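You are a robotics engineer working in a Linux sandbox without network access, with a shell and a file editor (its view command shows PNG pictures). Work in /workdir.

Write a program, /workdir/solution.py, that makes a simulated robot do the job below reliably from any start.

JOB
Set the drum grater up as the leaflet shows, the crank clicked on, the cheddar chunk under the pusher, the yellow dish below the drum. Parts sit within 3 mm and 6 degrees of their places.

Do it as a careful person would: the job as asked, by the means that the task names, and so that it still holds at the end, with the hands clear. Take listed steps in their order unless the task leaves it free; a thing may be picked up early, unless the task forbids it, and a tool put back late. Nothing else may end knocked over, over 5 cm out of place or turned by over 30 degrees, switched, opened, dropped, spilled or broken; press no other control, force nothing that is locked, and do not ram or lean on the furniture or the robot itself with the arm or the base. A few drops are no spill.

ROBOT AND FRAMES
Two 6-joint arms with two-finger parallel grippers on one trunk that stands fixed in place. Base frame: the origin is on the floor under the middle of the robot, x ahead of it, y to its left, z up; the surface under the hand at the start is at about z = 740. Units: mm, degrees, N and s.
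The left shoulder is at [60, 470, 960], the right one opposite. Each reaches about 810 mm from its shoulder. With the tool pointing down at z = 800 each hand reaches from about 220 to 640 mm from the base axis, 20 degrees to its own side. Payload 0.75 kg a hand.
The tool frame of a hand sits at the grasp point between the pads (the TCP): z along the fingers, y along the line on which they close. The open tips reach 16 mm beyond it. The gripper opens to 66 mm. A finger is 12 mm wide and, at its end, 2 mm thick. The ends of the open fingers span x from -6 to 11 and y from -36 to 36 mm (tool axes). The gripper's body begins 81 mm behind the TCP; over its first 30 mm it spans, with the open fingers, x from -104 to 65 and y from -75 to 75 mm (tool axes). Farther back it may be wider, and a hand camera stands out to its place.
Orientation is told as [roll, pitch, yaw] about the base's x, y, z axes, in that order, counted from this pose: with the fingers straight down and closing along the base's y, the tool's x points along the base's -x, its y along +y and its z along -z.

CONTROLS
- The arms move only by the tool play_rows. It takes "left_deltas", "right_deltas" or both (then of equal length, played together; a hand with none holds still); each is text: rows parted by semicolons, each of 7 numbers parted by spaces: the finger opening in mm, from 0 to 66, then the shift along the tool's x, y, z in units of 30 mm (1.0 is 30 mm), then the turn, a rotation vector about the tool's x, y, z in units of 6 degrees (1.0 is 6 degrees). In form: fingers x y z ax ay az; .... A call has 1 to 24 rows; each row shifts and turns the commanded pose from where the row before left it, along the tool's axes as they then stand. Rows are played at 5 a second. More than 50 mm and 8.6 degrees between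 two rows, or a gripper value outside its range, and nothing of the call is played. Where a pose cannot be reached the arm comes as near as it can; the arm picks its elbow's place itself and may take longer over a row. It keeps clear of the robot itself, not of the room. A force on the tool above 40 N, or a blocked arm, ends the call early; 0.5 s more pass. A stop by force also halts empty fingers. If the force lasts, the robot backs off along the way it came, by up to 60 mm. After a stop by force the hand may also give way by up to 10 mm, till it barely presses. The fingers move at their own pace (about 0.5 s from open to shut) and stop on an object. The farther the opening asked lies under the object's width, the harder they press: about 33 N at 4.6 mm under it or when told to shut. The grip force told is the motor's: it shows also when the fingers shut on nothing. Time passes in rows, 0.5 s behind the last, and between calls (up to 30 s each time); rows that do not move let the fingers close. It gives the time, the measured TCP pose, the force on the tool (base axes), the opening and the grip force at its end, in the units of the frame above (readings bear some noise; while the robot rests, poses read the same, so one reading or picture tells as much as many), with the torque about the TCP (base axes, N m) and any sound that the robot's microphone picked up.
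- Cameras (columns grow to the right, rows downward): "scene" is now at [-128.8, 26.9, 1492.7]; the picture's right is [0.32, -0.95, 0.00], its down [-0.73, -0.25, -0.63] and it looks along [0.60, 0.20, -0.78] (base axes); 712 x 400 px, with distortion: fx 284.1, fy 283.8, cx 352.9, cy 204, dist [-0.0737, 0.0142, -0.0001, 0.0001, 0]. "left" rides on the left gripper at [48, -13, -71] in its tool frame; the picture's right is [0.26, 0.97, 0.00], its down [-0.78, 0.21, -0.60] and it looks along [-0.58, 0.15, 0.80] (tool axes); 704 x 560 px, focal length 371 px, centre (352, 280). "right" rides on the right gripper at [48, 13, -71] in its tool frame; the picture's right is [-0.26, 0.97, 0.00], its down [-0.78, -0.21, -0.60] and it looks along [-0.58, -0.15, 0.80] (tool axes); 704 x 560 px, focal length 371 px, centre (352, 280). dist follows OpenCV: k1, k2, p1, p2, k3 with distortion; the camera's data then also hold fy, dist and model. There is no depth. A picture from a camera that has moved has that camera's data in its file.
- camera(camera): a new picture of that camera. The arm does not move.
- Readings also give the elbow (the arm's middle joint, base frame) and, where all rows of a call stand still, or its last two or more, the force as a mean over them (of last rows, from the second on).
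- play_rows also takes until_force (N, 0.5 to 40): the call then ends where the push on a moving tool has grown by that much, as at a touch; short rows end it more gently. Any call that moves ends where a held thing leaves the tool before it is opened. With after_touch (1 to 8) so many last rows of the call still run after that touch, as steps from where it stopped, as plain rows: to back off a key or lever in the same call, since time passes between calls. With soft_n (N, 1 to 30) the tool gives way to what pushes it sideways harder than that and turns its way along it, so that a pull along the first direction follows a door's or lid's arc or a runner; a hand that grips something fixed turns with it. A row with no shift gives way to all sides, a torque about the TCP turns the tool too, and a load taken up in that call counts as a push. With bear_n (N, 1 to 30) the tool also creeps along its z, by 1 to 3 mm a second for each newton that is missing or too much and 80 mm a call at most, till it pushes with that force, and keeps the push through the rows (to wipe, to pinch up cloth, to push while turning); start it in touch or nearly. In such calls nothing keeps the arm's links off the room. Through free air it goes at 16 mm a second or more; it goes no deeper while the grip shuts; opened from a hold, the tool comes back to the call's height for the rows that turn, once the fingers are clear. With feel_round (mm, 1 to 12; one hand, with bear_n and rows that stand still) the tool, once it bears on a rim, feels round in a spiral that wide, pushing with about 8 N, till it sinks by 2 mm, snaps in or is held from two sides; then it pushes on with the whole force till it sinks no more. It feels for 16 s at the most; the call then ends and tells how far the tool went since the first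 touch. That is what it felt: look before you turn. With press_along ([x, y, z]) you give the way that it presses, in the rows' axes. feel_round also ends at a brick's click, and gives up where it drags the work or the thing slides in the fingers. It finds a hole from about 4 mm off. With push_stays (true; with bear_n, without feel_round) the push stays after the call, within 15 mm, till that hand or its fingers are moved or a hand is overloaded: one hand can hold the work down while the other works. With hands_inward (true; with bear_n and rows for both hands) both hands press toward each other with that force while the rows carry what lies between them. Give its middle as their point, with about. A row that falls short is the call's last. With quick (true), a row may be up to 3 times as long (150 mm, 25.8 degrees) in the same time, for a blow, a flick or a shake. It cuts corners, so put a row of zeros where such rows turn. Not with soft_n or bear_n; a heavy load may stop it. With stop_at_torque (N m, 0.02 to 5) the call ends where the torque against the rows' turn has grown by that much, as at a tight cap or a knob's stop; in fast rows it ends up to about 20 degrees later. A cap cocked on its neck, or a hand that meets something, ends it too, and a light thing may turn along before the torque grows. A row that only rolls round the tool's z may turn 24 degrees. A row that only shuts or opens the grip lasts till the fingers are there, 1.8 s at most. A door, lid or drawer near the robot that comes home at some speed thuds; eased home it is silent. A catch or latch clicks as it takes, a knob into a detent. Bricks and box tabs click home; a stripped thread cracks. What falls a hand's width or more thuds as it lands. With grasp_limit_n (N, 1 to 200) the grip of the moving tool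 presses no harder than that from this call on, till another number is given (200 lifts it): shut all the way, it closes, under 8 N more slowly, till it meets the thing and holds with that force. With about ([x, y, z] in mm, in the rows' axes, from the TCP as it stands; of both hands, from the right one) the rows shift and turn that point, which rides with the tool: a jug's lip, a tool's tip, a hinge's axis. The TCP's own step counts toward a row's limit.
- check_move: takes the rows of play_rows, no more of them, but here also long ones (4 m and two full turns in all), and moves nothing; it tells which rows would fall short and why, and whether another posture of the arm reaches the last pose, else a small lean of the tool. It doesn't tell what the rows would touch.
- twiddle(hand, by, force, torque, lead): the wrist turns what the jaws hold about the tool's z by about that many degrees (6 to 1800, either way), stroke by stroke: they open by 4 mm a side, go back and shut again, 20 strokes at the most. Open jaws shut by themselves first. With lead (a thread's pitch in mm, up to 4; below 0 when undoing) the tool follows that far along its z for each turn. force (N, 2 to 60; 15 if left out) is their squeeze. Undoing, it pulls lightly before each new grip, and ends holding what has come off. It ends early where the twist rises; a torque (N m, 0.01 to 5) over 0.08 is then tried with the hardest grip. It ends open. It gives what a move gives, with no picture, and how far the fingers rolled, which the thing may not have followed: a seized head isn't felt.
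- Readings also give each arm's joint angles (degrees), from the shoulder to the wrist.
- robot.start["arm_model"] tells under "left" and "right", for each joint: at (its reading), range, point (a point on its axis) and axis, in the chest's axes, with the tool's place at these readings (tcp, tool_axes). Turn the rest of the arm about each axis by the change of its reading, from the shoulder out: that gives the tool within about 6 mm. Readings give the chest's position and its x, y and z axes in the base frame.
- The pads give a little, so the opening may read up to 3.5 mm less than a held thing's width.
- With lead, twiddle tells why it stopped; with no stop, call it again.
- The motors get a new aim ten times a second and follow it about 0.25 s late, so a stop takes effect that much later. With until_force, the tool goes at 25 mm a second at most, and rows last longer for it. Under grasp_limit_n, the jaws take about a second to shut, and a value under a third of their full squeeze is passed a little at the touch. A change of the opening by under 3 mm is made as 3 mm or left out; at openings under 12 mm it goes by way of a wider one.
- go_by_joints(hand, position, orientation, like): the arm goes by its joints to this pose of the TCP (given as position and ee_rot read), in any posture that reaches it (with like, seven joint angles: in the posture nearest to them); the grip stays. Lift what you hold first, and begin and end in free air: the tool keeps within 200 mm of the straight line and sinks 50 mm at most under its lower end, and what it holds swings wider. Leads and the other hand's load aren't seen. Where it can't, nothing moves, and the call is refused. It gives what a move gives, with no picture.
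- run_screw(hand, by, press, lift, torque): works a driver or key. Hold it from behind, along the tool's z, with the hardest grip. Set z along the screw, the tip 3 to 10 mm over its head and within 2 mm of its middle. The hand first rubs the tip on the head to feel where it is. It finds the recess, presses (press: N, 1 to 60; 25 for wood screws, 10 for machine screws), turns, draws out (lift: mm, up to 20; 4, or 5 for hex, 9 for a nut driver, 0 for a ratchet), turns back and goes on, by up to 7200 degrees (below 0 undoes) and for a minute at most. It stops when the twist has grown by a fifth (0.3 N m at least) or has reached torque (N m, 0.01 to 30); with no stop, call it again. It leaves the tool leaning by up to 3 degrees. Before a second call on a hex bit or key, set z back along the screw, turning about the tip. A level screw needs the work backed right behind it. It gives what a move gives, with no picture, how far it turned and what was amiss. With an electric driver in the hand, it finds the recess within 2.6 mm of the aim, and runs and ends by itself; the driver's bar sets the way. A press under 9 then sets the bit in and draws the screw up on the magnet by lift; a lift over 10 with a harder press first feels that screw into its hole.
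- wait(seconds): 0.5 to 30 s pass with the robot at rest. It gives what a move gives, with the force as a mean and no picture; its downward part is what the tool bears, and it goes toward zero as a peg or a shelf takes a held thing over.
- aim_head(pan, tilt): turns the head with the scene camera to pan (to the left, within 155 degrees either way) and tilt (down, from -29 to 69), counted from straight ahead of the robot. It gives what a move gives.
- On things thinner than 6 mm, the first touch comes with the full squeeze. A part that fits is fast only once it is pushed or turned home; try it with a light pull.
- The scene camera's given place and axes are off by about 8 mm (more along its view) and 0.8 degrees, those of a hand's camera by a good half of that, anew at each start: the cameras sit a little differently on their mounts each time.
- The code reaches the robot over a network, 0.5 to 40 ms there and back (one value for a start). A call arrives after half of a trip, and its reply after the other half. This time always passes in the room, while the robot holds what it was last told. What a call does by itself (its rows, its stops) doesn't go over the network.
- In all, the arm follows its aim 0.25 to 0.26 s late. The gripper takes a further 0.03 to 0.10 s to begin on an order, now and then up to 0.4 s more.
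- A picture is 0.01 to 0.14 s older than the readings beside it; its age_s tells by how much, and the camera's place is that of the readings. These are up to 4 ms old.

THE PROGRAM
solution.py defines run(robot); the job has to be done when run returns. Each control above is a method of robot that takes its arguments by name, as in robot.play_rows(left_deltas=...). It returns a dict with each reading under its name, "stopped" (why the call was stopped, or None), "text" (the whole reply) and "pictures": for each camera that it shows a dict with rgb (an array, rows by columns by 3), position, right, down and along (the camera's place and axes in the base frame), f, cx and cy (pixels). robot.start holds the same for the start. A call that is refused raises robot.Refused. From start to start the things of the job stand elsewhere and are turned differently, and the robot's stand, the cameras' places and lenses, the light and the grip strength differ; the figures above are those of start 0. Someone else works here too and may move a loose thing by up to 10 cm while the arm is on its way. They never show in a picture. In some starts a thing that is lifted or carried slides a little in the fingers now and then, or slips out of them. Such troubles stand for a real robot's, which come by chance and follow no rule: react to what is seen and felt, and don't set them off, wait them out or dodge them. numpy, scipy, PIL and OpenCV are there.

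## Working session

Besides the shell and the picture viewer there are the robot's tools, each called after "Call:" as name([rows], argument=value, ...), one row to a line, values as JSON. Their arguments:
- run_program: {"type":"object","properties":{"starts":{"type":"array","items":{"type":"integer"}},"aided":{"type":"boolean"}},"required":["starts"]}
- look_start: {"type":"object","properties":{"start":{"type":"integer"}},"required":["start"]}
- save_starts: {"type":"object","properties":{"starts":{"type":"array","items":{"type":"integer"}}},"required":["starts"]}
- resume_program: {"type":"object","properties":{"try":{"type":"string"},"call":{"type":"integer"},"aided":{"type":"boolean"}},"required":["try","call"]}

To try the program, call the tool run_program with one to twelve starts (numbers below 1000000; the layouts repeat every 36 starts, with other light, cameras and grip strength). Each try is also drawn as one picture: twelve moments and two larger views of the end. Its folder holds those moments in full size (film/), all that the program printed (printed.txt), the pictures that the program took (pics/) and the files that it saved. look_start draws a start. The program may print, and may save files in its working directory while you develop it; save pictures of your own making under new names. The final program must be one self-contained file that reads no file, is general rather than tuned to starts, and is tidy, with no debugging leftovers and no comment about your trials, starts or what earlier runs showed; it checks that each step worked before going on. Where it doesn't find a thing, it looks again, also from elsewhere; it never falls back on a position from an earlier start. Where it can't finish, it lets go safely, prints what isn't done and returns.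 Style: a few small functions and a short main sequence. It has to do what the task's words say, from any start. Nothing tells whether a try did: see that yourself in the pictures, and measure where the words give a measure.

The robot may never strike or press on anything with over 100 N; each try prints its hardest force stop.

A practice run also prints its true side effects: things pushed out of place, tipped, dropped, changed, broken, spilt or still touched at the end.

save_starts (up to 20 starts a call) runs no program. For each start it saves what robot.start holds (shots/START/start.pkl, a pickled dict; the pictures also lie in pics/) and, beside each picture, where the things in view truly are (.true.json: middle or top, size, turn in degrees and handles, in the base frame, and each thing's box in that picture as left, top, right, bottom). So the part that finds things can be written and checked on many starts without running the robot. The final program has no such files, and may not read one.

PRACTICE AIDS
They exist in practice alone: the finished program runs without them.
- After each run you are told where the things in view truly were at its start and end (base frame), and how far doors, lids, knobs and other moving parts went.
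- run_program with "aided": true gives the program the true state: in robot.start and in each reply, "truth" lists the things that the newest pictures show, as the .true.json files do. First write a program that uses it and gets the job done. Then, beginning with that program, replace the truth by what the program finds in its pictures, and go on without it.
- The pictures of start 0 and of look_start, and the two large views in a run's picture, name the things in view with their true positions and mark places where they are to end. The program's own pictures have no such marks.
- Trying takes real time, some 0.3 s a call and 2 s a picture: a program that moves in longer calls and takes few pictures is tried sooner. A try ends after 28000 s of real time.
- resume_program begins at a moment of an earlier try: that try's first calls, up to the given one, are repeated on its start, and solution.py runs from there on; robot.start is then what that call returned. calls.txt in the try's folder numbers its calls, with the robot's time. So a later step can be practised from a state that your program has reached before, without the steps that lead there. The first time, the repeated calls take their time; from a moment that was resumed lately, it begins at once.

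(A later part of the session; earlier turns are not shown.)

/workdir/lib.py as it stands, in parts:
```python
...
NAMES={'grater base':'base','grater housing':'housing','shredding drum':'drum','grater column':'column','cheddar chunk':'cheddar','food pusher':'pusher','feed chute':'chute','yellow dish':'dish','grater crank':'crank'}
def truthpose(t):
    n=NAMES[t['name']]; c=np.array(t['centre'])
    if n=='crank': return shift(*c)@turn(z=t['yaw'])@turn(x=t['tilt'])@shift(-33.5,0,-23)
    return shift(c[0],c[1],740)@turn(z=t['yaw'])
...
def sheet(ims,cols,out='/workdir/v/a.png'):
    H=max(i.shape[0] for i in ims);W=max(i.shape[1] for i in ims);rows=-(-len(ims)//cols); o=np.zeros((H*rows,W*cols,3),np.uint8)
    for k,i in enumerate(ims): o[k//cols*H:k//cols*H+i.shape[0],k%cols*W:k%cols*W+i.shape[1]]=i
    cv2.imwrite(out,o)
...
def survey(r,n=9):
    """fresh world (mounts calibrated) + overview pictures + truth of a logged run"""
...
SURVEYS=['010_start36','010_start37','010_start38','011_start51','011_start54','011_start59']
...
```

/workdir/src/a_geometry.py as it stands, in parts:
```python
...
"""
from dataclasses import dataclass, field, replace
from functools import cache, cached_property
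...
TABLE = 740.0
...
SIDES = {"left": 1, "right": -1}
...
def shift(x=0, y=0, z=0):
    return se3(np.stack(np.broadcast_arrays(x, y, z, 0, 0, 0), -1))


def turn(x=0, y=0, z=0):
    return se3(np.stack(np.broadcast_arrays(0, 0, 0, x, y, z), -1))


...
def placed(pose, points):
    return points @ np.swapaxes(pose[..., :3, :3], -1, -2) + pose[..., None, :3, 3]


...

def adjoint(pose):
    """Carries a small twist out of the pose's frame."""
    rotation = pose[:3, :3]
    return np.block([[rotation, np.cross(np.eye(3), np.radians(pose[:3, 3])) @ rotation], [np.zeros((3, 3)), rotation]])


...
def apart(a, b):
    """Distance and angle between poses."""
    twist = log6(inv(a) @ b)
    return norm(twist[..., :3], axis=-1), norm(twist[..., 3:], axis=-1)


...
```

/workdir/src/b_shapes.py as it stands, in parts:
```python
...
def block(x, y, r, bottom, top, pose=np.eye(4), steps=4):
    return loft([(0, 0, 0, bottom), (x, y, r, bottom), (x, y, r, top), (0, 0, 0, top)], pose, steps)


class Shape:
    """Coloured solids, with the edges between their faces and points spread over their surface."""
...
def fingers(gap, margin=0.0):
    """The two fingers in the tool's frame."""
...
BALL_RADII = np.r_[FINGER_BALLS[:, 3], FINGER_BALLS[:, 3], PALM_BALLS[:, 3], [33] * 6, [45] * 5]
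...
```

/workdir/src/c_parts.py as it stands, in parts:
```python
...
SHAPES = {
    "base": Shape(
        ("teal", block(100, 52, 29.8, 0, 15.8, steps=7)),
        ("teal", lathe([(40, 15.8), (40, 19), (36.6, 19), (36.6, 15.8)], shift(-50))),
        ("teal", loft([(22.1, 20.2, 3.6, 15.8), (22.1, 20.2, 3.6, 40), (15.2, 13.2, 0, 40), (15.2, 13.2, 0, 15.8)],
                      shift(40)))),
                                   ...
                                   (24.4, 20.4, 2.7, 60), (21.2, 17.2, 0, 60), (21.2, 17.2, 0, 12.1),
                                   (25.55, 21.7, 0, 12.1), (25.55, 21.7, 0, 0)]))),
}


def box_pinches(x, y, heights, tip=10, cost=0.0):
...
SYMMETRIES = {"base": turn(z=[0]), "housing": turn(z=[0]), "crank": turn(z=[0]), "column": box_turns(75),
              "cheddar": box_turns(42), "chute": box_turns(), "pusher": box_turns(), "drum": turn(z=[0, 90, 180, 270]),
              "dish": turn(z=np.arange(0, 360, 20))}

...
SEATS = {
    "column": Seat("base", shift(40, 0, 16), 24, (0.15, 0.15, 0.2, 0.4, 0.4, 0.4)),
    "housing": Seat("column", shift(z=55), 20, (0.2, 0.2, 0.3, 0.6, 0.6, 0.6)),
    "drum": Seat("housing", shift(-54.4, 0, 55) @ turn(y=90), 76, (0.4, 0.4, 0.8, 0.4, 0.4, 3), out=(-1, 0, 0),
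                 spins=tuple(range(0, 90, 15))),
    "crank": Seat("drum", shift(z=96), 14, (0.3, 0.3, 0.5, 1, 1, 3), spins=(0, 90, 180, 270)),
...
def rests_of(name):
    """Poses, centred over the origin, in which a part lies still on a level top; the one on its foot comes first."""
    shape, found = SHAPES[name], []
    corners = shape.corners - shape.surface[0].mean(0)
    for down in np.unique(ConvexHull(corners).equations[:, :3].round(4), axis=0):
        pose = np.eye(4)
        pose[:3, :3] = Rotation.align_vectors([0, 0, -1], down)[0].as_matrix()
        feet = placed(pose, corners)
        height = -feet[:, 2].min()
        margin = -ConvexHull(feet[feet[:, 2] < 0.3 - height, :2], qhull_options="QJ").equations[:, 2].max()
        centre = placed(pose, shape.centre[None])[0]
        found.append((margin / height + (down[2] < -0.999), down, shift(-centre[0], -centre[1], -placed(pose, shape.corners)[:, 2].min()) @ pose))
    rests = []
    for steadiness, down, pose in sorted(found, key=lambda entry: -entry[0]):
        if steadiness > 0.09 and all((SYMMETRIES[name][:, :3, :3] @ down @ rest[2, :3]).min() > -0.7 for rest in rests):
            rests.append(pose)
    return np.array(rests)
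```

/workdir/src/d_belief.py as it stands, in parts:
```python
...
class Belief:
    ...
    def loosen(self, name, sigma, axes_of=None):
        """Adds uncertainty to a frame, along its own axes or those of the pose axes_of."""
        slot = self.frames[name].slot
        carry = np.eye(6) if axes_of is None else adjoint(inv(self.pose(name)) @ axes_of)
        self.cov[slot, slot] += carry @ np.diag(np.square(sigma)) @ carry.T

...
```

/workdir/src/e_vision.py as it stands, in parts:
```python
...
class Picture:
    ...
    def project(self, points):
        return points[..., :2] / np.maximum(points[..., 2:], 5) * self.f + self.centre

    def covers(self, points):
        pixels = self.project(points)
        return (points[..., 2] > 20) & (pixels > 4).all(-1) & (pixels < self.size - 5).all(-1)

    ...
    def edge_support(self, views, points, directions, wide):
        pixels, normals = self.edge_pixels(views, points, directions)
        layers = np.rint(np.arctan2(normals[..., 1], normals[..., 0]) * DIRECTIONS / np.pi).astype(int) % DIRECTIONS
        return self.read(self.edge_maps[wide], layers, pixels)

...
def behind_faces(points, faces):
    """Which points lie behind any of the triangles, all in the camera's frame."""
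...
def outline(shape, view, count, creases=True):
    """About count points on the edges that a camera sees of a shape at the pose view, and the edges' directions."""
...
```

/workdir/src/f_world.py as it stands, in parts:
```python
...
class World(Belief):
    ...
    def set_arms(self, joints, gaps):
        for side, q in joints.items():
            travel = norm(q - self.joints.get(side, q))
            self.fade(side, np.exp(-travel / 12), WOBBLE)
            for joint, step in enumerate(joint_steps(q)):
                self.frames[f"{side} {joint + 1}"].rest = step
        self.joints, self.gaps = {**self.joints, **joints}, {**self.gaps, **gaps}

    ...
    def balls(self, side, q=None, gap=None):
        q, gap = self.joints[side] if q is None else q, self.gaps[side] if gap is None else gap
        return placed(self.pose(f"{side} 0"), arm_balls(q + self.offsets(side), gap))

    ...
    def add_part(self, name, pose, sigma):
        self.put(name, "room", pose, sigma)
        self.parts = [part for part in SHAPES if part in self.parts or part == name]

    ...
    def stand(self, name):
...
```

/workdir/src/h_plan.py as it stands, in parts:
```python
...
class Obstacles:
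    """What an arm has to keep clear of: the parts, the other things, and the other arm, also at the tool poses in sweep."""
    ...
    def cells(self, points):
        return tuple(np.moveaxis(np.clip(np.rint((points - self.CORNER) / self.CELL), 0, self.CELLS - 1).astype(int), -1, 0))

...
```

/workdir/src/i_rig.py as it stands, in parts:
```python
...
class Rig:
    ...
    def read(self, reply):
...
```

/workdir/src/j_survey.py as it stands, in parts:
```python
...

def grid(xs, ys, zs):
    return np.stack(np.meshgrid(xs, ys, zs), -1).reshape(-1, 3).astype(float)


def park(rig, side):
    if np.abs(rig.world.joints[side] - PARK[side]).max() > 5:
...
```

View /workdir/v/a.png

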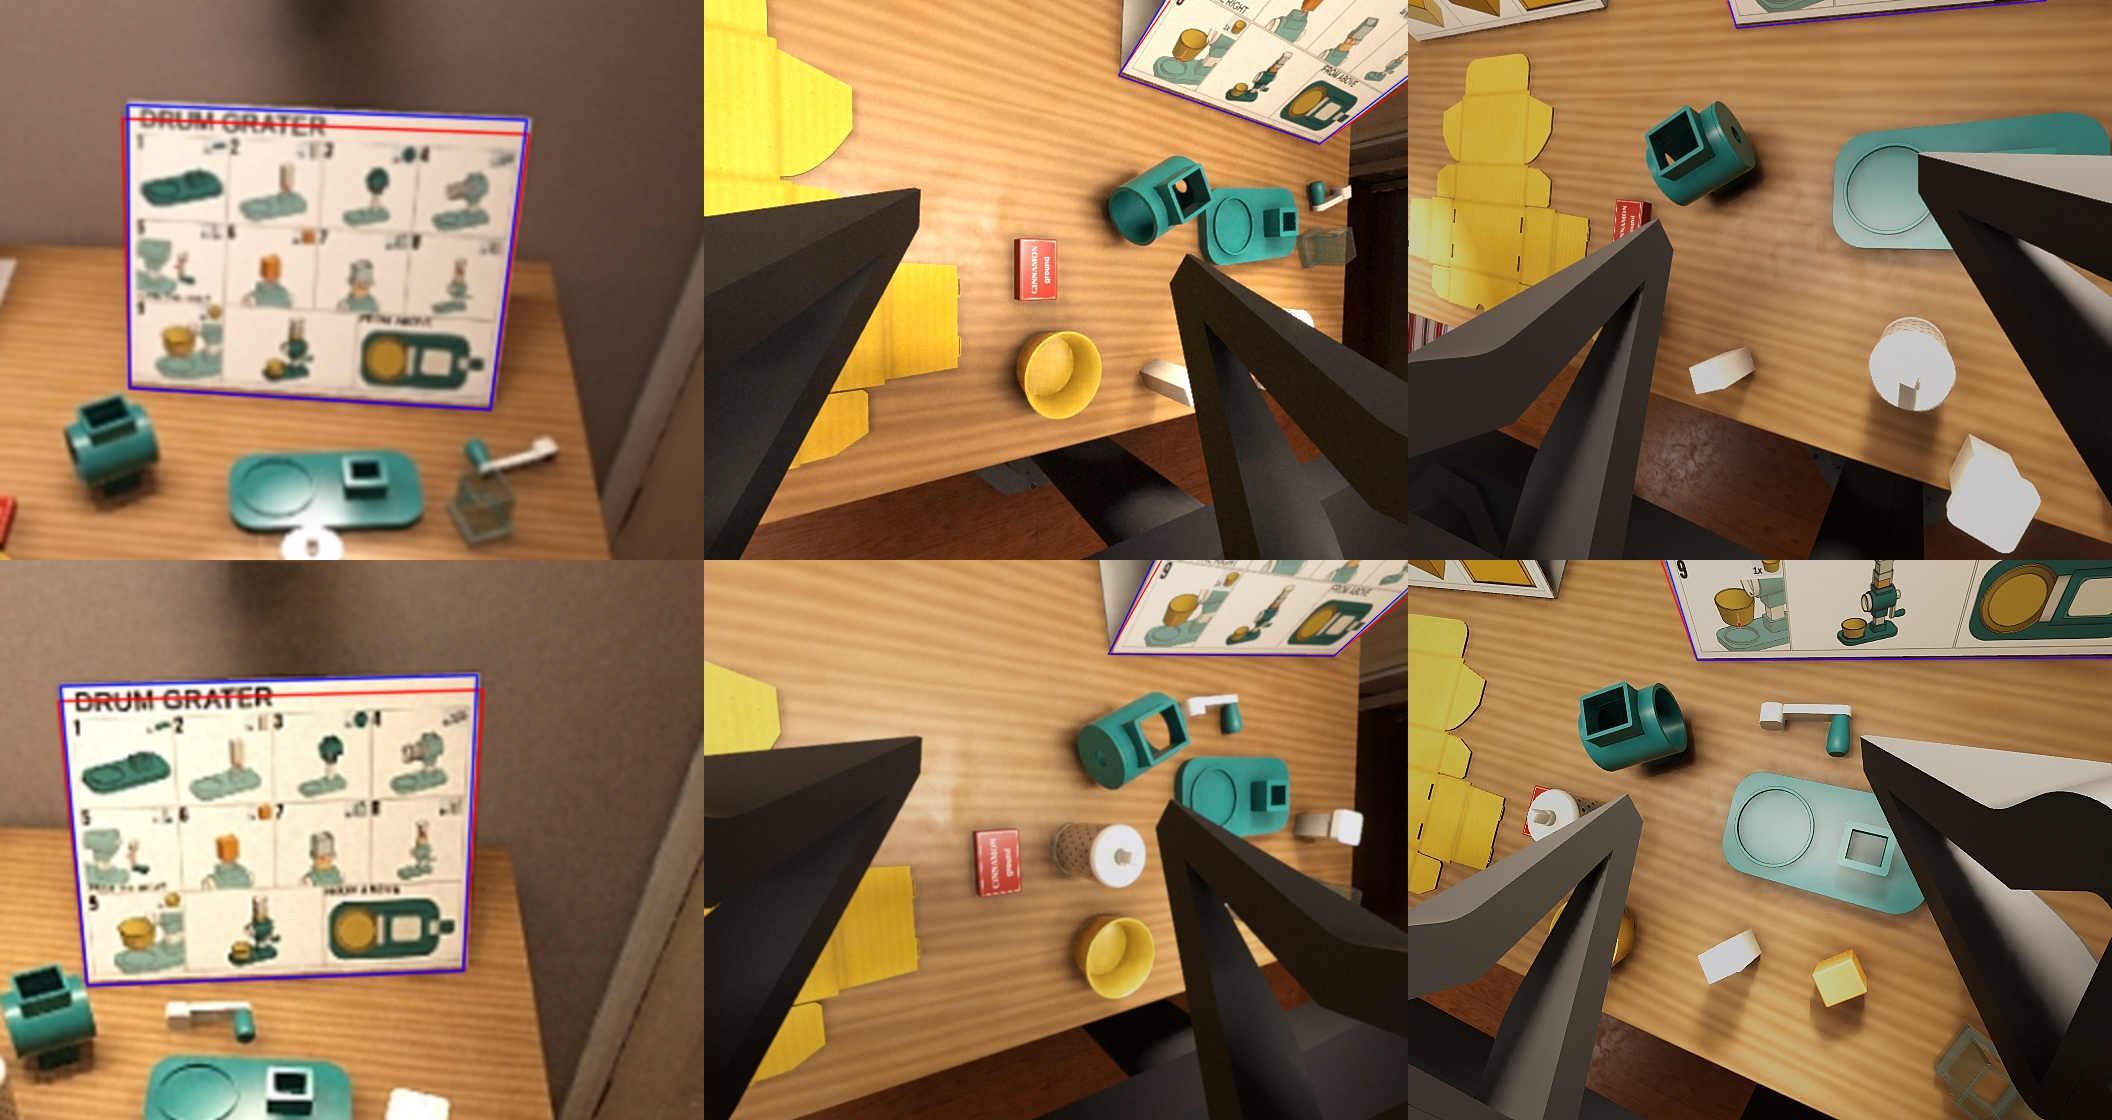

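```bash
cd /workdir && python3 - <<'E'
s=open('src/c_parts.py').read()
s=s.replace('''(25.55, 21.7, 0, 12.1), (25.55, 21.7, 0, 0)]))),
}''','''(25.55, 21.7, 0, 12.1), (25.55, 21.7, 0, 0)]))),
    "leaflet": Shape(("white", block(210, 0.6, 0, 0, 305, shift(z=0.3) @ turn(x=-30))),
                     ("white", block(210, 95, 0, 0, 1, shift(y=98)))),
}''')
s=s.replace('''"dish": turn(z=np.arange(0, 360, 20))}''','''"dish": turn(z=np.arange(0, 360, 20)), "leaflet": turn(z=[0])}''')
open('src/c_parts.py','w').write(s)
s=open('src/a_geometry.py').read()
s=s.replace('''def adjoint(pose):''','''def grid(xs, ys, zs):
    return np.stack(np.meshgrid(xs, ys, zs, indexing="ij"), -1).reshape(-1, 3).astype(float)


def adjoint(pose):''').replace('from dataclasses','from copy import deepcopy\nfrom dataclasses')
open('src/a_geometry.py','w').write(s)
s=open('src/j_survey.py').read()
s=s.replace('''def grid(xs, ys, zs):
    return np.stack(np.meshgrid(xs, ys, zs), -1).reshape(-1, 3).astype(float)


''','')
open('src/j_survey.py','w').write(s)
E
cat > src/g_finding.py <<'E'
# -------------------------------------------------------------------------------------------------------------- finding

COLOURS = {  # mean and spread of a picture's tones, counted from those of the table
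    "wood": ((-0.05, -0.02, 0), (0.3, 0.14, 0.03)), "any": ((-0.5, -0.1, -0.05), (0.8, 0.6, 0.25)),
    "teal": ((-0.3, -1.05, 0.25), (0.5, 0.35, 0.13)), "yellow": ((-0.15, 0.45, 0.27), (0.4, 0.25, 0.1)),
    "orange": ((-0.25, 0.6, 0.17), (0.5, 0.35, 0.1)), "white": ((0.15, -0.45, -0.055), (0.4, 0.25, 0.03)),
    "steel": ((-0.3, -0.13, -0.04), (0.3, 0.2, 0.035)), "clear": ((-0.3, -0.33, 0), (0.3, 0.17, 0.035))}
SIGHTS = (turn(z=137.508 * np.arange(200)) @ turn(y=np.degrees(np.arccos(np.linspace(-0.995, 0.995, 200)))))
CELL = 6
TOP_X, TOP_Y = np.arange(200, 860, CELL), np.arange(-420, 620, CELL)
TOP = grid(TOP_X, TOP_Y, TABLE)
FOUND = 0.5


@cache
def aspects(name):
    """For each line of sight to a part: points on its edges, their directions, points on its faces, their colours."""
    shape, found = SHAPES[name], []
    surface, faces = (values[:250] for values in shape.surface)
    colours = np.array([list(COLOURS).index(colour) for colour in shape.colours[faces]])
    for view in inv(shift(*shape.centre) @ SIGHTS @ shift(z=-300 - 3 * shape.radius)):
        points, directions = outline(shape, view, 120)
        edges = np.linspace(0, len(points) - 1, 44).astype(int)
        spots = np.resize(np.flatnonzero(~behind_faces(placed(view, surface), placed(view, shape.faces))), 20)
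        found.append((points[edges], directions[edges], surface[spots], colours[spots]))
    return [np.array(values) for values in zip(*found)]


def turned_rests(name):
    """A part's rests at all the turns about the vertical in which it looks different."""
    poses = []
    for rest in rests_of(name)[:None if name in SEATS else 1]:
        period = 360 / (rest[2, :3] @ SYMMETRIES[name][:, :3, :3] @ rest[2, :3] > 0.99).sum()
        count = round(period / np.clip(550 / SHAPES[name].radius, 3, 15))
        poses.append(turn(z=np.arange(count) * period / count) @ rest)
    return poses


class View:
    """A picture of the table, with how well each pixel suits each colour and where the robot hides the table."""

    def __init__(self, world, picture):
        self.picture, eye = picture, inv(world.pose(picture.camera))
        self.open = np.ones((1, *picture.rgb.shape[:2]), np.uint8)
        for side in SIDES:
            if picture.camera.startswith(side):
                for face in picture.project(placed(world.pose(side, picture.camera), fingers(world.gaps[side], 2.5).faces)):
                    cv2.fillConvexPoly(self.open[0], face.astype(np.int32), 0)
                continue
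            for ball, radius in zip(placed(eye, world.balls(side)), BALL_RADII + 8):
                if ball[2] > 2 * radius:
                    cv2.circle(self.open[0], picture.project(ball).astype(int).tolist(), int(radius * picture.f / ball[2]), 0, -1)
        middle = placed(eye, grid(np.arange(300, 600, 10), np.arange(-170, 360, 10), TABLE))
        tones = picture.tones - np.median(picture.read(picture.tones[None], 0, picture.project(middle[self.shows(middle)])), 0)
        odds = np.array([np.exp(-0.5 * cv2.transform(np.square((tones - np.float32(mean)) / np.float32(spread)), np.ones((1, 3))))
                         / float(np.prod(spread)) for mean, spread in COLOURS.values()])
        odds[0] *= 3
        self.tints = odds / (odds[0] + odds[1] + odds * (np.arange(len(odds)) > 1)[:, None, None] + 1e-9)

    def shows(self, points):
        return self.picture.covers(points) & (self.picture.read(self.open, 0, self.picture.project(points)) > 0)

    def colour_near(self, name, points):
        """How well the pixels round some points suit a part's colours, and whether the points show."""
        tints = self.tints[[list(COLOURS).index(colour) for colour in set(SHAPES[name].colours)]].max(0)
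        size = int(0.7 * SHAPES[name].radius * self.picture.f / np.median(points[:, 2]).clip(300))
        return self.picture.read(cv2.blur(tints, (size, size))[None], 0, self.picture.project(points)), self.shows(points)

    def likeness(self, name, views, wide=True):
        """How well a part's edges and colours match the picture at each of the poses, and the share of it that shows."""
        sights = np.einsum("nab,na->nb", views[:, :3, :3], placed(views, SHAPES[name].centre[None])[:, 0])
        points, directions, spots, colours = (values[(sights @ SIGHTS[:, :3, 2].T).argmax(1)] for values in aspects(name))
        shown, spots = self.shows(placed(views, points)), placed(views, spots)
        edges = (self.picture.edge_support(views, points, directions, wide) * shown).sum(1) / (shown.sum(1) + 1)
        open_spots = self.shows(spots)
        tints = (self.picture.read(self.tints, colours, self.picture.project(spots)) * open_spots).sum(1) / (open_spots.sum(1) + 1)
        return edges + 0.5 * tints, shown.mean(1)


class Survey:
    """Pictures of the table from several places, and the search for things in them."""

    def __init__(self, world, pictures):
        self.world, self.views = world, []
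        now = world.joints, world.gaps
        for picture in pictures:
            world.set_arms(picture.joints, picture.gaps)
            self.views.append(View(world, picture))
        world.set_arms(*now)
        self.vacant = np.ones(len(TOP), bool)

    def replay(self, world, views=None):
        """Goes through the views, with the arms as they were, and gives each with the room's pose in its camera."""
        now = world.joints, world.gaps
        for view in views or self.views:
            world.set_arms(view.picture.joints, view.picture.gaps)
            yield view, inv(world.pose(view.picture.camera))
        world.set_arms(*now)

    def track(self, world, name, views=None):
        """Fits a part to all views and gives the mean quality, which is drawn down if few of them show it."""
        fits = [world.track(name, view.picture) for view, _ in self.replay(world, views)]
        fits = [fit for fit in fits if fit is not None]
        return (sum(fits) + 0.15) / (len(fits) + 0.5)

    def candidates(self, name, views=None, count=5):
        """The poses on the table, clear of the known things, in which a part matches the views best."""
        eyes, shape, poses, scores = list(self.replay(self.world, views)), SHAPES[name], [], []

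        def pooled(results):
            values, weights = np.array(results).transpose(1, 0, 2)
            return (values * weights).sum(0) / (weights.sum(0) + 0.5)

        taken = Obstacles(self.world, [name])
        for rests in turned_rests(name):
            centres = TOP + [0, 0, placed(rests[0], shape.centre[None])[0, 2]]
            hints = pooled([view.colour_near(name, placed(eye, centres)) for view, eye in eyes])
            hints *= self.vacant & (taken.rough[taken.cells(centres)] > 12)
            spots = shift(*TOP[np.argsort(-hints)[:900]].T)
            for rest in rests:
                poses.append(spots @ rest)
                scores.append(pooled([view.likeness(name, eye @ poses[-1]) for view, eye in eyes]))
        poses, scores, best = np.concatenate(poses), np.concatenate(scores), []
        while len(best) < count and scores.max() > 0.75 * max([score for score, _ in best], default=0.1):
            best.append((scores.max(), poses[scores.argmax()]))
            probes = placed(poses, shape.centre + 0.5 * shape.radius * np.eye(3))
            for twin in placed(best[-1][1] @ SYMMETRIES[name], shape.centre + 0.5 * shape.radius * np.eye(3)):
                scores[norm(probes - twin, axis=2).max(1) < 8 + 0.2 * shape.radius] = 0
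        return [pose for _, pose in best]

    def locate(self, name, views=None):
        """A copy of the world with the part added where it fits best, or None if it fits nowhere."""
        best, least = None, FOUND
        for pose in self.candidates(name, views):
            trial = deepcopy(self.world)
            trial.add_part(name, pose, [1] * 6)
            spread = 15 if views else 4
            trial.loosen(name, [spread, spread, 1, 1, 1, 5], shift(*placed(pose, SHAPES[name].centre[None])[0]))
            trial.stand(name)
            quality = self.track(trial, name, views)
            DEBUG.append((name, quality, trial.pose(name)))
            if quality > least:
                best, least = trial, quality
        return best
DEBUG=[]
E
cat > t.py <<'E'
from lib import *
def err(n,M,th):
    T=truthpose([t for k,t in th.items() if NAMES.get(k)==n][0]); d,a=apart(M@shift(*SHAPES[n].centre),T@SYMMETRIES[n]@shift(*SHAPES[n].centre)); k=a.argmin(); return f'{d[k]:.0f}/{a[k]:.0f}'
for r in SURVEYS:
    w,pics,th,L=survey(r); t0=time.time(); S=Survey(w,pics); print(r,round(time.time()-t0,1),L['truth']['leaflet']['centre'],L['truth']['leaflet']['yaw'])
    for n in ['leaflet','base','housing','dish','drum','cheddar','pusher','column','crank','chute']:
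        DEBUG.clear(); t0=time.time(); t=S.locate(n,S.views[:1] if n in('leaflet','base') else None)
        print(' ',n,f'{time.time()-t0:.1f}s',' '.join(f'{q:.2f}({err(n,M,th) if n!="leaflet" else (M@shift(0,96))[:2,3].round()})' for _,q,M in DEBUG))
        if n=='leaflet':
            X=placed(inv(t.pose(n)),TOP); S.vacant&=(abs(X[:,0])>215)|(X[:,1]<-5)
        elif t:
            w.__dict__=t.__dict__
            if n=='base': print('   ',S.track(w,n,S.views[1:]))
E
python3 t.py
```

```text
010_start36 0.4 [815.0, 36.0, 873.0] -104.0
  leaflet 2.7s 0.28([895.   6.]) 0.29([957.  35.]) 0.38([751. -84.]) 0.36([959. -96.]) 0.43([955. -21.])Traceback (most recent call last):
  File "/workdir/t.py", line 10, in <module>
    X=placed(inv(t.pose(n)),TOP); S.vacant&=(abs(X[:,0])>215)|(X[:,1]<-5)
                 ^^^^^^
AttributeError: 'NoneType' object has no attribute 'pose'
```

```bash
cd /workdir && cat > t2.py <<'E'
from lib import *
w,pics,th,L=survey(SURVEYS[0]); S=Survey(w,pics); ims=[]
print(rests_of('leaflet')[0],SHAPES['leaflet'].centre)
for v in (S.views[0],S.views[5]):
    T=v.tints; sz=(530,int(530*T.shape[1]/T.shape[2])); im=v.picture.rgb[...,::-1]*(0.5+0.5*v.open[0][...,None]); ims.append(cv2.resize(im.astype(np.uint8),sz))
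    for ks in ((2,0,5),(7,3,4)): ims.append(cv2.resize((np.dstack([T[k] for k in ks])*255).astype(np.uint8),sz))
sheet(ims,3)
E
python3 t2.py
```

```text
[[  1.     0.     0.     0.  ]
 [  0.    -0.5   -0.87 162.76]
 [  0.     0.87  -0.5    0.75]
 [  0.     0.     0.     1.  ]] [  0.    96.24 132.37]
```

View /workdir/v/a.png

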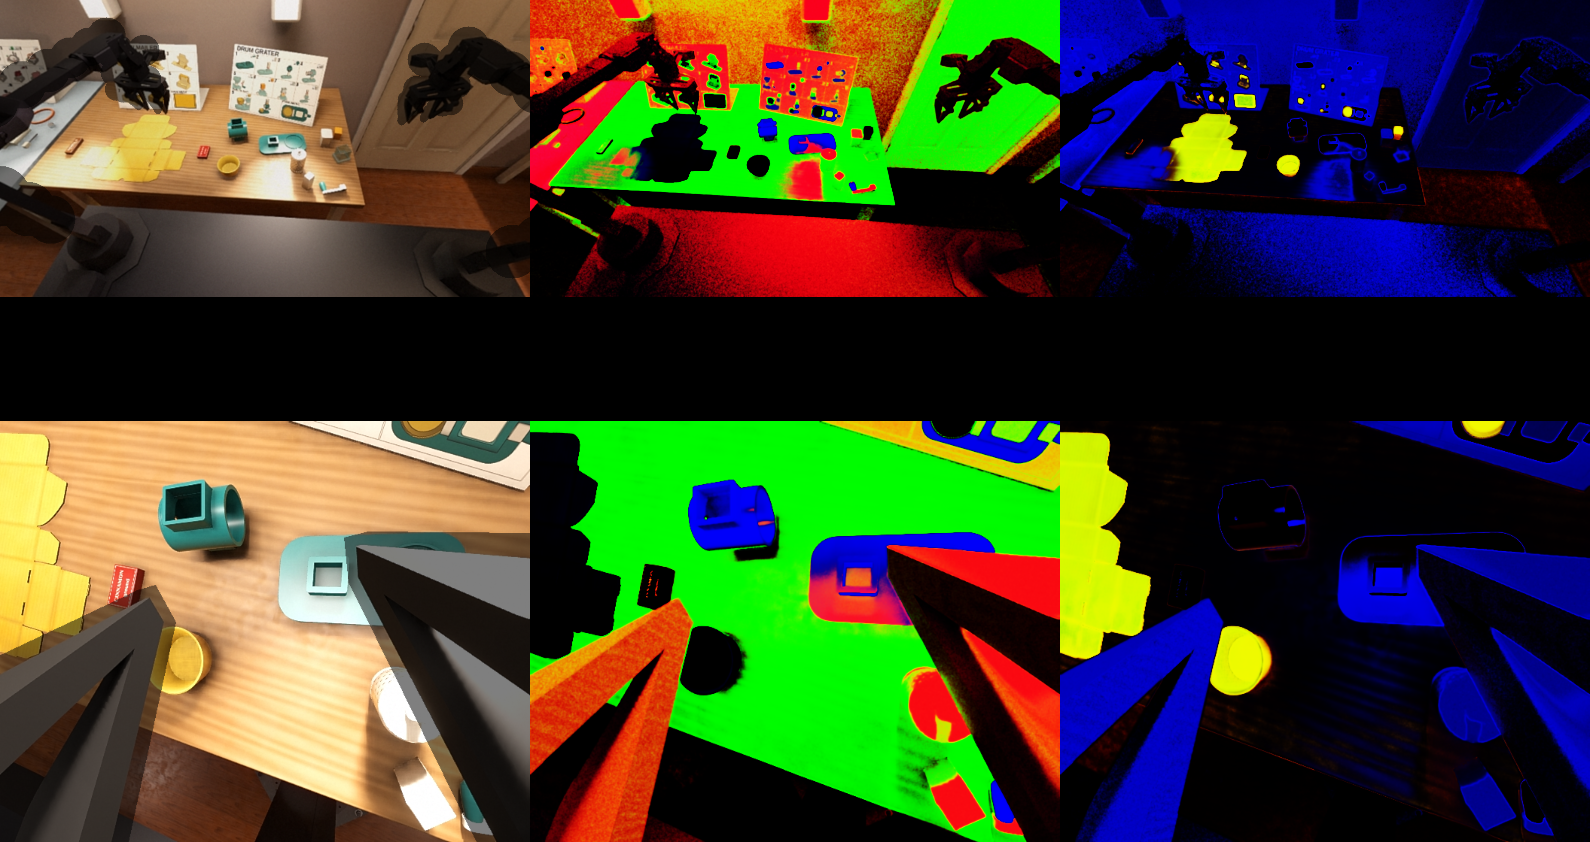

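```bash
cd /workdir && python3 - <<'E'
s=open('src/g_finding.py').read()
a=s.index('    def candidates(self'); b=s.index('        poses, scores, best = np.concatenate')
s=s[:a]+'''    def guesses(self, name, eyes):
        """Batches of poses on the table that are worth a trial: clear of known things, and where the colours suit."""
        if name == "leaflet":
            feet = grid(np.arange(570, 820, 7), np.arange(-250, 900, 9), TABLE)
            yield from shift(*feet[self.vacant(feet)].T) @ turn(z=np.arange(-130, -50, 2.5))[:, None]
            return
        taken = Obstacles(self.world, [name])
        for rests in turned_rests(name):
            centres = TOP + [0, 0, placed(rests[0], SHAPES[name].centre[None])[0, 2]]
            hints = pooled([view.colour_near(name, placed(eye, centres)) for view, eye in eyes])
            hints *= self.vacant(TOP) & (taken.rough[taken.cells(centres)] > 12)
            yield from shift(*TOP[np.argsort(-hints)[:900]].T) @ rests[:, None]

    def candidates(self, name, views=None, count=5):
        """A few unlike poses in which a thing matches the views best."""
        eyes, shape = list(self.replay(self.world, views)), SHAPES[name]
        poses = list(self.guesses(name, eyes))
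        scores = [pooled([view.likeness(name, eye @ batch) for view, eye in eyes]) for batch in poses]
'''+s[b:]
s=s.replace('''        self.vacant = np.ones(len(TOP), bool)
''','''        self.leaflets = np.zeros((0, 4, 4))

    def vacant(self, points):
        """Which points lie neither under a leaflet nor behind it."""
        across, behind, _ = placed(inv(self.leaflets), points).T
        return ((np.abs(across) > 215) | (behind < -5)).all(-1)
''')
s=s.replace('''class View:''','''def pooled(results):
    """Weighted mean of the values from several views, drawn toward zero where few of them count."""
    values, weights = np.array(results).transpose(1, 0, 2)
    return (values * weights).sum(0) / (weights.sum(0) + 0.5)


class View:''').replace("rests_of(name)[:None if name in SEATS else 1]","rests_of(name)")
open('src/g_finding.py','w').write(s)
E
python3 - <<'E'
s=open('/workdir/t.py').read()
s=s.replace("X=placed(inv(t.pose(n)),TOP); S.vacant&=(abs(X[:,0])>215)|(X[:,1]<-5)","S.leaflets=np.r_[S.leaflets,[t.pose(n)]] if t else S.leaflets").replace("['leaflet','base'","['leaflet','leaflet','base'")
open('/workdir/t.py','w').write(s)
s=open('/workdir/src/c_parts.py').read()
s=s.replace("margin / height + (down[2] < -0.999)","margin / height + 100 * (down[2] < -0.999)")
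open('/workdir/src/c_parts.py','w').write(s)
E
python3 t.py
```

```text
010_start36 0.4 [815.0, 36.0, 873.0] -104.0
  leaflet 2.9s 0.69([818.  13.])
  leaflet 1.6s 0.69([816.  13.])
  base 2.4s 0.46(26/1) 0.38(23/169) 0.39(22/179) 0.40(23/179) 0.33(38/179)
  housing 24.5s 0.33(219/90) 0.38(164/116) 0.29(179/168) 0.31(167/114) 0.30(200/90)
  dish 4.7s 0.38(349/3) 0.39(332/4) 0.39(17/78) 0.36(348/180) 0.33(346/2)
  drum 5.5s 0.25(625/90) 0.59(7/35) 0.59(7/6) 0.26(634/90) 0.37(657/94)
  cheddar 5.5s 0.35(495/97) 0.32(478/108) 0.35(492/98) 0.35(490/91) 0.33(503/95)
  pusher 9.2s 0.73(5/0) 0.49(6/84) 0.27(656/87) 0.56(171/90) 0.40(185/4)
  column 4.4s 0.45(567/35) 0.42(569/55) 0.35(103/95) 0.30(104/85) 0.45(575/55)
  crank 13.5s 0.31(779/174) 0.32(14/96) 0.33(778/78) 0.32(760/108) 0.31(775/108)
  chute 8.8s 0.61(5/0) 0.39(6/82) 0.39(8/180) 0.38(11/95) 0.37(5/95)
010_start37 0.5 [799.0, -2.0, 873.0] -92.0
  leaflet 2.3s 0.63([808.   2.]) 0.72([868. 621.]) 0.45([ 820. -100.])
  leaflet 2.1s 0.63([808.   2.]) 0.72([865. 620.]) 0.46([820. -99.])
  base 2.1s 0.34(9/169) 0.49(15/0) 0.39(7/179) 0.36(17/177) 0.44(24/3)
  housing 21.9s 0.48(3/180) 0.32(274/78) 0.36(238/76) 0.31(224/122) 0.35(15/180)
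  dish 4.6s 0.66(7/6) 0.42(18/78) 0.41(15/180) 0.71(7/3) 0.43(18/78)
  drum 5.2s 0.59(6/14) 0.28(406/93) 0.35(365/91) 0.59(6/26) 0.38(341/94)
  cheddar 4.5s 0.44(691/94) 0.41(670/105) 0.39(471/34) 0.43(686/106) 0.41(669/94)
  pusher 10.3s 0.65(6/1) 0.32(5/83) 0.36(499/180) 0.41(509/84) 0.36(3/180)
  column 5.4s 0.78(4/0) 0.52(6/88) 0.32(480/91) 0.36(425/89) 0.30(507/38)
  crank 13.9s 0.35(121/88) 0.38(124/27) 0.36(134/166) 0.42(223/88) 0.41(321/25)
  chute 9.6s 0.56(6/0) 0.42(5/86) 0.35(6/180) 0.38(9/95) 0.34(11/95)
010_start38 0.4 [750.0, 62.0, 873.0] -95.0
  leaflet 2.5s 0.66([745.  48.]) 0.73([798. 697.])
  leaflet 1.9s 0.66([745.  48.]) 0.74([793. 694.])
  base 2.5s 0.41(12/179) 0.40(17/169) 0.51(8/0) 0.34(12/167) 0.37(5/179)
    0.77526355
  housing 22.5s 0.74(8/0) 0.63(9/179) 0.38(11/180) 0.38(12/180) 0.36(7/90)
  dish 4.2s 0.61(6/6) 0.45(16/180) 0.36(17/79)
  drum 5.6s 0.33(347/91) 0.33(344/90) 0.33(323/91) 0.36(316/90) 0.32(351/93)
  cheddar 4.5s 0.75(6/0) 0.54(8/90) 0.45(9/87) 0.37(7/119) 0.41(11/120)
  pusher 8.8s 0.29(421/180) 0.33(587/115) 0.31(554/104) 0.35(534/108) 0.35(585/84)
  column 5.5s 0.36(284/90) 0.36(284/115) 0.33(334/113) 0.35(404/115) 0.35(308/90)
  crank 13.9s 0.34(181/175) 0.44(232/177) 0.40(174/179) 0.40(178/86) 0.41(224/175)
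  chute 9.7s 0.65(5/1) 0.43(2/89) 0.29(485/24) 0.28(473/26) 0.30(475/96)
011_start51 0.4 [771.0, 33.0, 873.0] -83.0
  leaflet 2.6s 0.63([768.  54.]) 0.73([796. 675.]) 0.50([793. -54.])
  leaflet 2.1s 0.63([768.  54.]) 0.50([793. -54.])
  base 2.4s 0.47(22/169) 0.44(19/179) 0.62(19/0) 0.63(21/1) 0.44(16/180)
    0.7703198
  housing 23.8s 0.75(6/1) 0.65(6/180) 0.43(7/180) 0.35(5/100) 0.39(6/180)
  dish 3.8s 0.63(6/7) 0.43(8/180)
  drum 6.7s 0.31(592/90) 0.29(561/92) 0.32(596/90) 0.31(572/98) 0.34(416/90)
  cheddar 4.4s 0.44(562/97) 0.36(562/108) 0.46(555/100) 0.37(553/50) 0.45(572/97)
  pusher 9.3s 0.74(10/2) 0.42(11/86) 0.34(1/180) 0.31(317/116) 0.33(5/180)
  column 5.1s 0.70(10/1) 0.50(10/85) 0.27(455/23) 0.29(443/46) 0.31(477/92)
  crank 13.7s 0.32(17/16) 0.68(9/3) 0.28(22/94) 0.34(405/119) 0.27(304/124)
  chute 9.0s 0.64(9/0) 0.35(10/83) 0.30(13/95) 0.35(10/180) 0.32(12/122)
011_start54 0.4 [749.0, 17.0, 873.0] -84.0
  leaflet 2.6s 0.64([738.  15.]) 0.73([790. 650.]) 0.61([747.  19.]) 0.47([763. -90.])
  leaflet 2.2s 0.64([738.  15.]) 0.73([788. 649.]) 0.59([747.  19.]) 0.46([764. -93.])
  base 2.2s 0.40(18/169) 0.50(7/1) 0.38(22/179) 0.40(6/179) 0.38(28/169)
  housing 23.3s 0.67(1/0) 0.66(1/180) 0.47(5/180) 0.44(5/180) 0.34(18/90)
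  dish 4.9s 0.26(239/180) 0.38(19/79) 0.31(306/180) 0.37(321/79) 0.35(317/78)
  drum 6.1s 0.30(317/95) 0.34(269/95) 0.31(256/98) 0.35(347/98) 0.29(299/92)
  cheddar 6.2s 0.71(4/2) 0.59(4/90) 0.47(4/90) 0.44(10/118) 0.37(5/70)
  pusher 9.4s 0.28(310/180) 0.27(310/180) 0.29(293/180) 0.29(224/180) 0.27(272/180)
  column 4.1s 0.39(282/100) 0.39(281/97) 0.32(325/98) 0.32(341/95) 0.38(349/98)
  crank 14.4s 0.39(325/9) 0.41(324/8) 0.36(358/12) 0.38(351/86) 0.34(329/86)
  chute 11.2s 0.57(1/0) 0.33(3/83) 0.30(456/96) 0.30(456/111) 0.38(4/123)
011_start59 0.3 [709.0, -31.0, 873.0] -86.0
  leaflet 3.0s 0.64([696. -27.]) 0.71([746. 559.]) 0.48([749. 404.]) 0.49([ 716. -135.])
  leaflet 1.9s 0.63([696. -27.]) 0.72([742. 559.]) 0.51([744. 402.]) 0.50([ 716. -135.])
  base 2.0s 0.41(21/179) 0.39(23/169) 0.51(7/0) 0.38(8/180) 0.39(20/169)
    0.71199346
  housing 22.7s 0.60(6/0) 0.57(6/180) 0.36(2/180) 0.43(6/180) 0.35(9/88)
  dish 5.8s 0.37(16/78) 0.30(413/180) 0.28(469/180) 0.27(416/79) 0.26(431/180)
  drum 6.5s 0.30(353/92) 0.30(346/90) 0.28(370/93) 0.30(364/92) 0.29(386/92)
  cheddar 4.8s 0.38(5/90) 0.35(239/97) 0.37(241/102) 0.37(8/118) 0.35(9/90)
  pusher 10.3s 0.64(5/1) 0.37(6/81) 0.31(472/180) 0.29(413/180) 0.29(461/85)
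  column 5.6s 0.40(310/96) 0.36(312/102) 0.27(296/93) 0.36(293/101) 0.34(294/96)
  crank 14.4s 0.33(388/75) 0.29(358/75) 0.32(404/86) 0.32(365/86) 0.33(355/114)
  chute 9.4s 0.61(6/1) 0.38(4/84) 0.45(5/180) 0.35(6/180) 0.35(8/116)
```

```bash
cd /workdir && ls src && sed -n '62,140p' src/g_finding.py; python3 - <<'E'
from lib import *
for n in SHAPES: print(n,[len(r) for r in turned_rests(n)],[r[2,:3].round(2).tolist() for r in rests_of(n)],round(SHAPES[n].radius))
E
```

```text
a_geometry.py
b_shapes.py
c_parts.py
d_belief.py
e_vision.py
f_world.py
g_finding.py
h_plan.py
i_rig.py
j_survey.py
k_skills.py
l_steps.py
                         / float(np.prod(spread)) for mean, spread in COLOURS.values()])
        odds[0] *= 3
        self.tints = odds / (odds[0] + odds[1] + odds * (np.arange(len(odds)) > 1)[:, None, None] + 1e-9)

    def shows(self, points):
        return self.picture.covers(points) & (self.picture.read(self.open, 0, self.picture.project(points)) > 0)

    def colour_near(self, name, points):
        """How well the pixels round some points suit a part's colours, and whether the points show."""
        tints = self.tints[[list(COLOURS).index(colour) for colour in set(SHAPES[name].colours)]].max(0)
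        size = int(0.7 * SHAPES[name].radius * self.picture.f / np.median(points[:, 2]).clip(300))
        return self.picture.read(cv2.blur(tints, (size, size))[None], 0, self.picture.project(points)), self.shows(points)

    def likeness(self, name, views, wide=True):
        """How well a part's edges and colours match the picture at each of the poses, and the share of it that shows."""
        sights = np.einsum("nab,na->nb", views[:, :3, :3], placed(views, SHAPES[name].centre[None])[:, 0])
        points, directions, spots, colours = (values[(sights @ SIGHTS[:, :3, 2].T).argmax(1)] for values in aspects(name))
        shown, spots = self.shows(placed(views, points)), placed(views, spots)
        edges = (self.picture.edge_support(views, points, directions, wide) * shown).sum(1) / (shown.sum(1) + 1)
        open_spots = self.shows(spots)
        tints = (self.picture.read(self.tints, colours, self.picture.project(spots)) * open_spots).sum(1) / (open_spots.sum(1) + 1)
        return edges + 0.5 * tints, shown.mean(1)


class Survey:
    """Pictures of the table from several places, and the search for things in them."""

    def __init__(self, world, pictures):
        self.world, self.views = world, []
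        now = world.joints, world.gaps
        for picture in pictures:
            world.set_arms(picture.joints, picture.gaps)
            self.views.append(View(world, picture))
        world.set_arms(*now)
        self.leaflets = np.zeros((0, 4, 4))

    def vacant(self, points):
        """Which points lie neither under a leaflet nor behind it."""
        across, behind, _ = placed(inv(self.leaflets), points).T
        return ((np.abs(across) > 215) | (behind < -5)).all(-1)

    def replay(self, world, views=None):
        """Goes through the views, with the arms as they were, and gives each with the room's pose in its camera."""
        now = world.joints, world.gaps
        for view in views or self.views:
            world.set_arms(view.picture.joints, view.picture.gaps)
            yield view, inv(world.pose(view.picture.camera))
        world.set_arms(*now)

    def track(self, world, name, views=None):
        """Fits a part to all views and gives the mean quality, which is drawn down if few of them show it."""
        fits = [world.track(name, view.picture) for view, _ in self.replay(world, views)]
        fits = [fit for fit in fits if fit is not None]
        return (sum(fits) + 0.15) / (len(fits) + 0.5)

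    def guesses(self, name, eyes):
        """Batches of poses on the table that are worth a trial: clear of known things, and where the colours suit."""
        if name == "leaflet":
            feet = grid(np.arange(570, 820, 7), np.arange(-250, 900, 9), TABLE)
            yield from shift(*feet[self.vacant(feet)].T) @ turn(z=np.arange(-130, -50, 2.5))[:, None]
            return
        taken = Obstacles(self.world, [name])
        for rests in turned_rests(name):
            centres = TOP + [0, 0, placed(rests[0], SHAPES[name].centre[None])[0, 2]]
            hints = pooled([view.colour_near(name, placed(eye, centres)) for view, eye in eyes])
            hints *= self.vacant(TOP) & (taken.rough[taken.cells(centres)] > 12)
            yield from shift(*TOP[np.argsort(-hints)[:900]].T) @ rests[:, None]

    def candidates(self, name, views=None, count=5):
        """A few unlike poses in which a thing matches the views best."""
        eyes, shape = list(self.replay(self.world, views)), SHAPES[name]
        poses = list(self.guesses(name, eyes))
        scores = [pooled([view.likeness(name, eye @ batch) for view, eye in eyes]) for batch in poses]
        poses, scores, best = np.concatenate(poses), np.concatenate(scores), []
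        while len(best) < count and scores.max() > 0.75 * max([score for score, _ in best], default=0.1):
            best.append((scores.max(), poses[scores.argmax()]))
            probes = placed(poses, shape.centre + 0.5 * shape.radius * np.eye(3))
            for twin in placed(best[-1][1] @ SYMMETRIES[name], shape.centre + 0.5 * shape.radius * np.eye(3)):
                scores[norm(probes - twin, axis=2).max(1) < 8 + 0.2 * shape.radius] = 0
base [69, 69] [[0.0, 0.0, 1.0], [0.19, 0.0, -0.98]] 105
housing [39, 39, 39, 39, 39, 39] [[0.0, 0.0, 1.0], [-1.0, 0.0, 0.0], [1.0, 0.0, 0.0], [-0.0, 0.0, -1.0], [0.0, 0.96, 0.26], [0.0, -0.96, 0.26]] 59
dish [2, 2, 32] [[0.0, 0.0, 1.0], [-0.0, 0.0, -1.0], [-0.46, 0.86, 0.2]] 48
drum [10, 40] [[0.0, 0.0, 1.0], [-0.63, 0.77, 0.0]] 62
crank [34, 34, 34, 34] [[0.0, 0.0, 1.0], [-0.05, -1.0, 0.05], [-0.05, 1.0, 0.05], [0.35, 0.0, -0.94]] 51
cheddar [12, 12, 12] [[0.0, 0.0, 1.0], [0.0, 1.0, 0.0], [1.0, 0.0, 0.0]] 31
pusher [15, 30, 15, 30] [[0.0, 0.0, 1.0], [0.0, -0.99, 0.11], [-0.0, 0.0, -1.0], [0.99, 0.0, 0.1]] 45
column [14, 14, 14] [[0.0, 0.0, 1.0], [0.0, 1.0, 0.0], [-1.0, 0.0, 0.0]] 42
chute [15, 31, 31, 15] [[0.0, 0.0, 1.0], [0.0, -1.0, -0.08], [-1.0, 0.0, -0.08], [-0.0, 0.0, -1.0]] 47
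leaflet [120, 120, 120, 120, 120] [[0.0, 0.0, 1.0], [0.0, 0.87, -0.5], [0.0, -0.99, -0.15], [-1.0, 0.0, 0.0], [1.0, 0.0, 0.0]] 266
```

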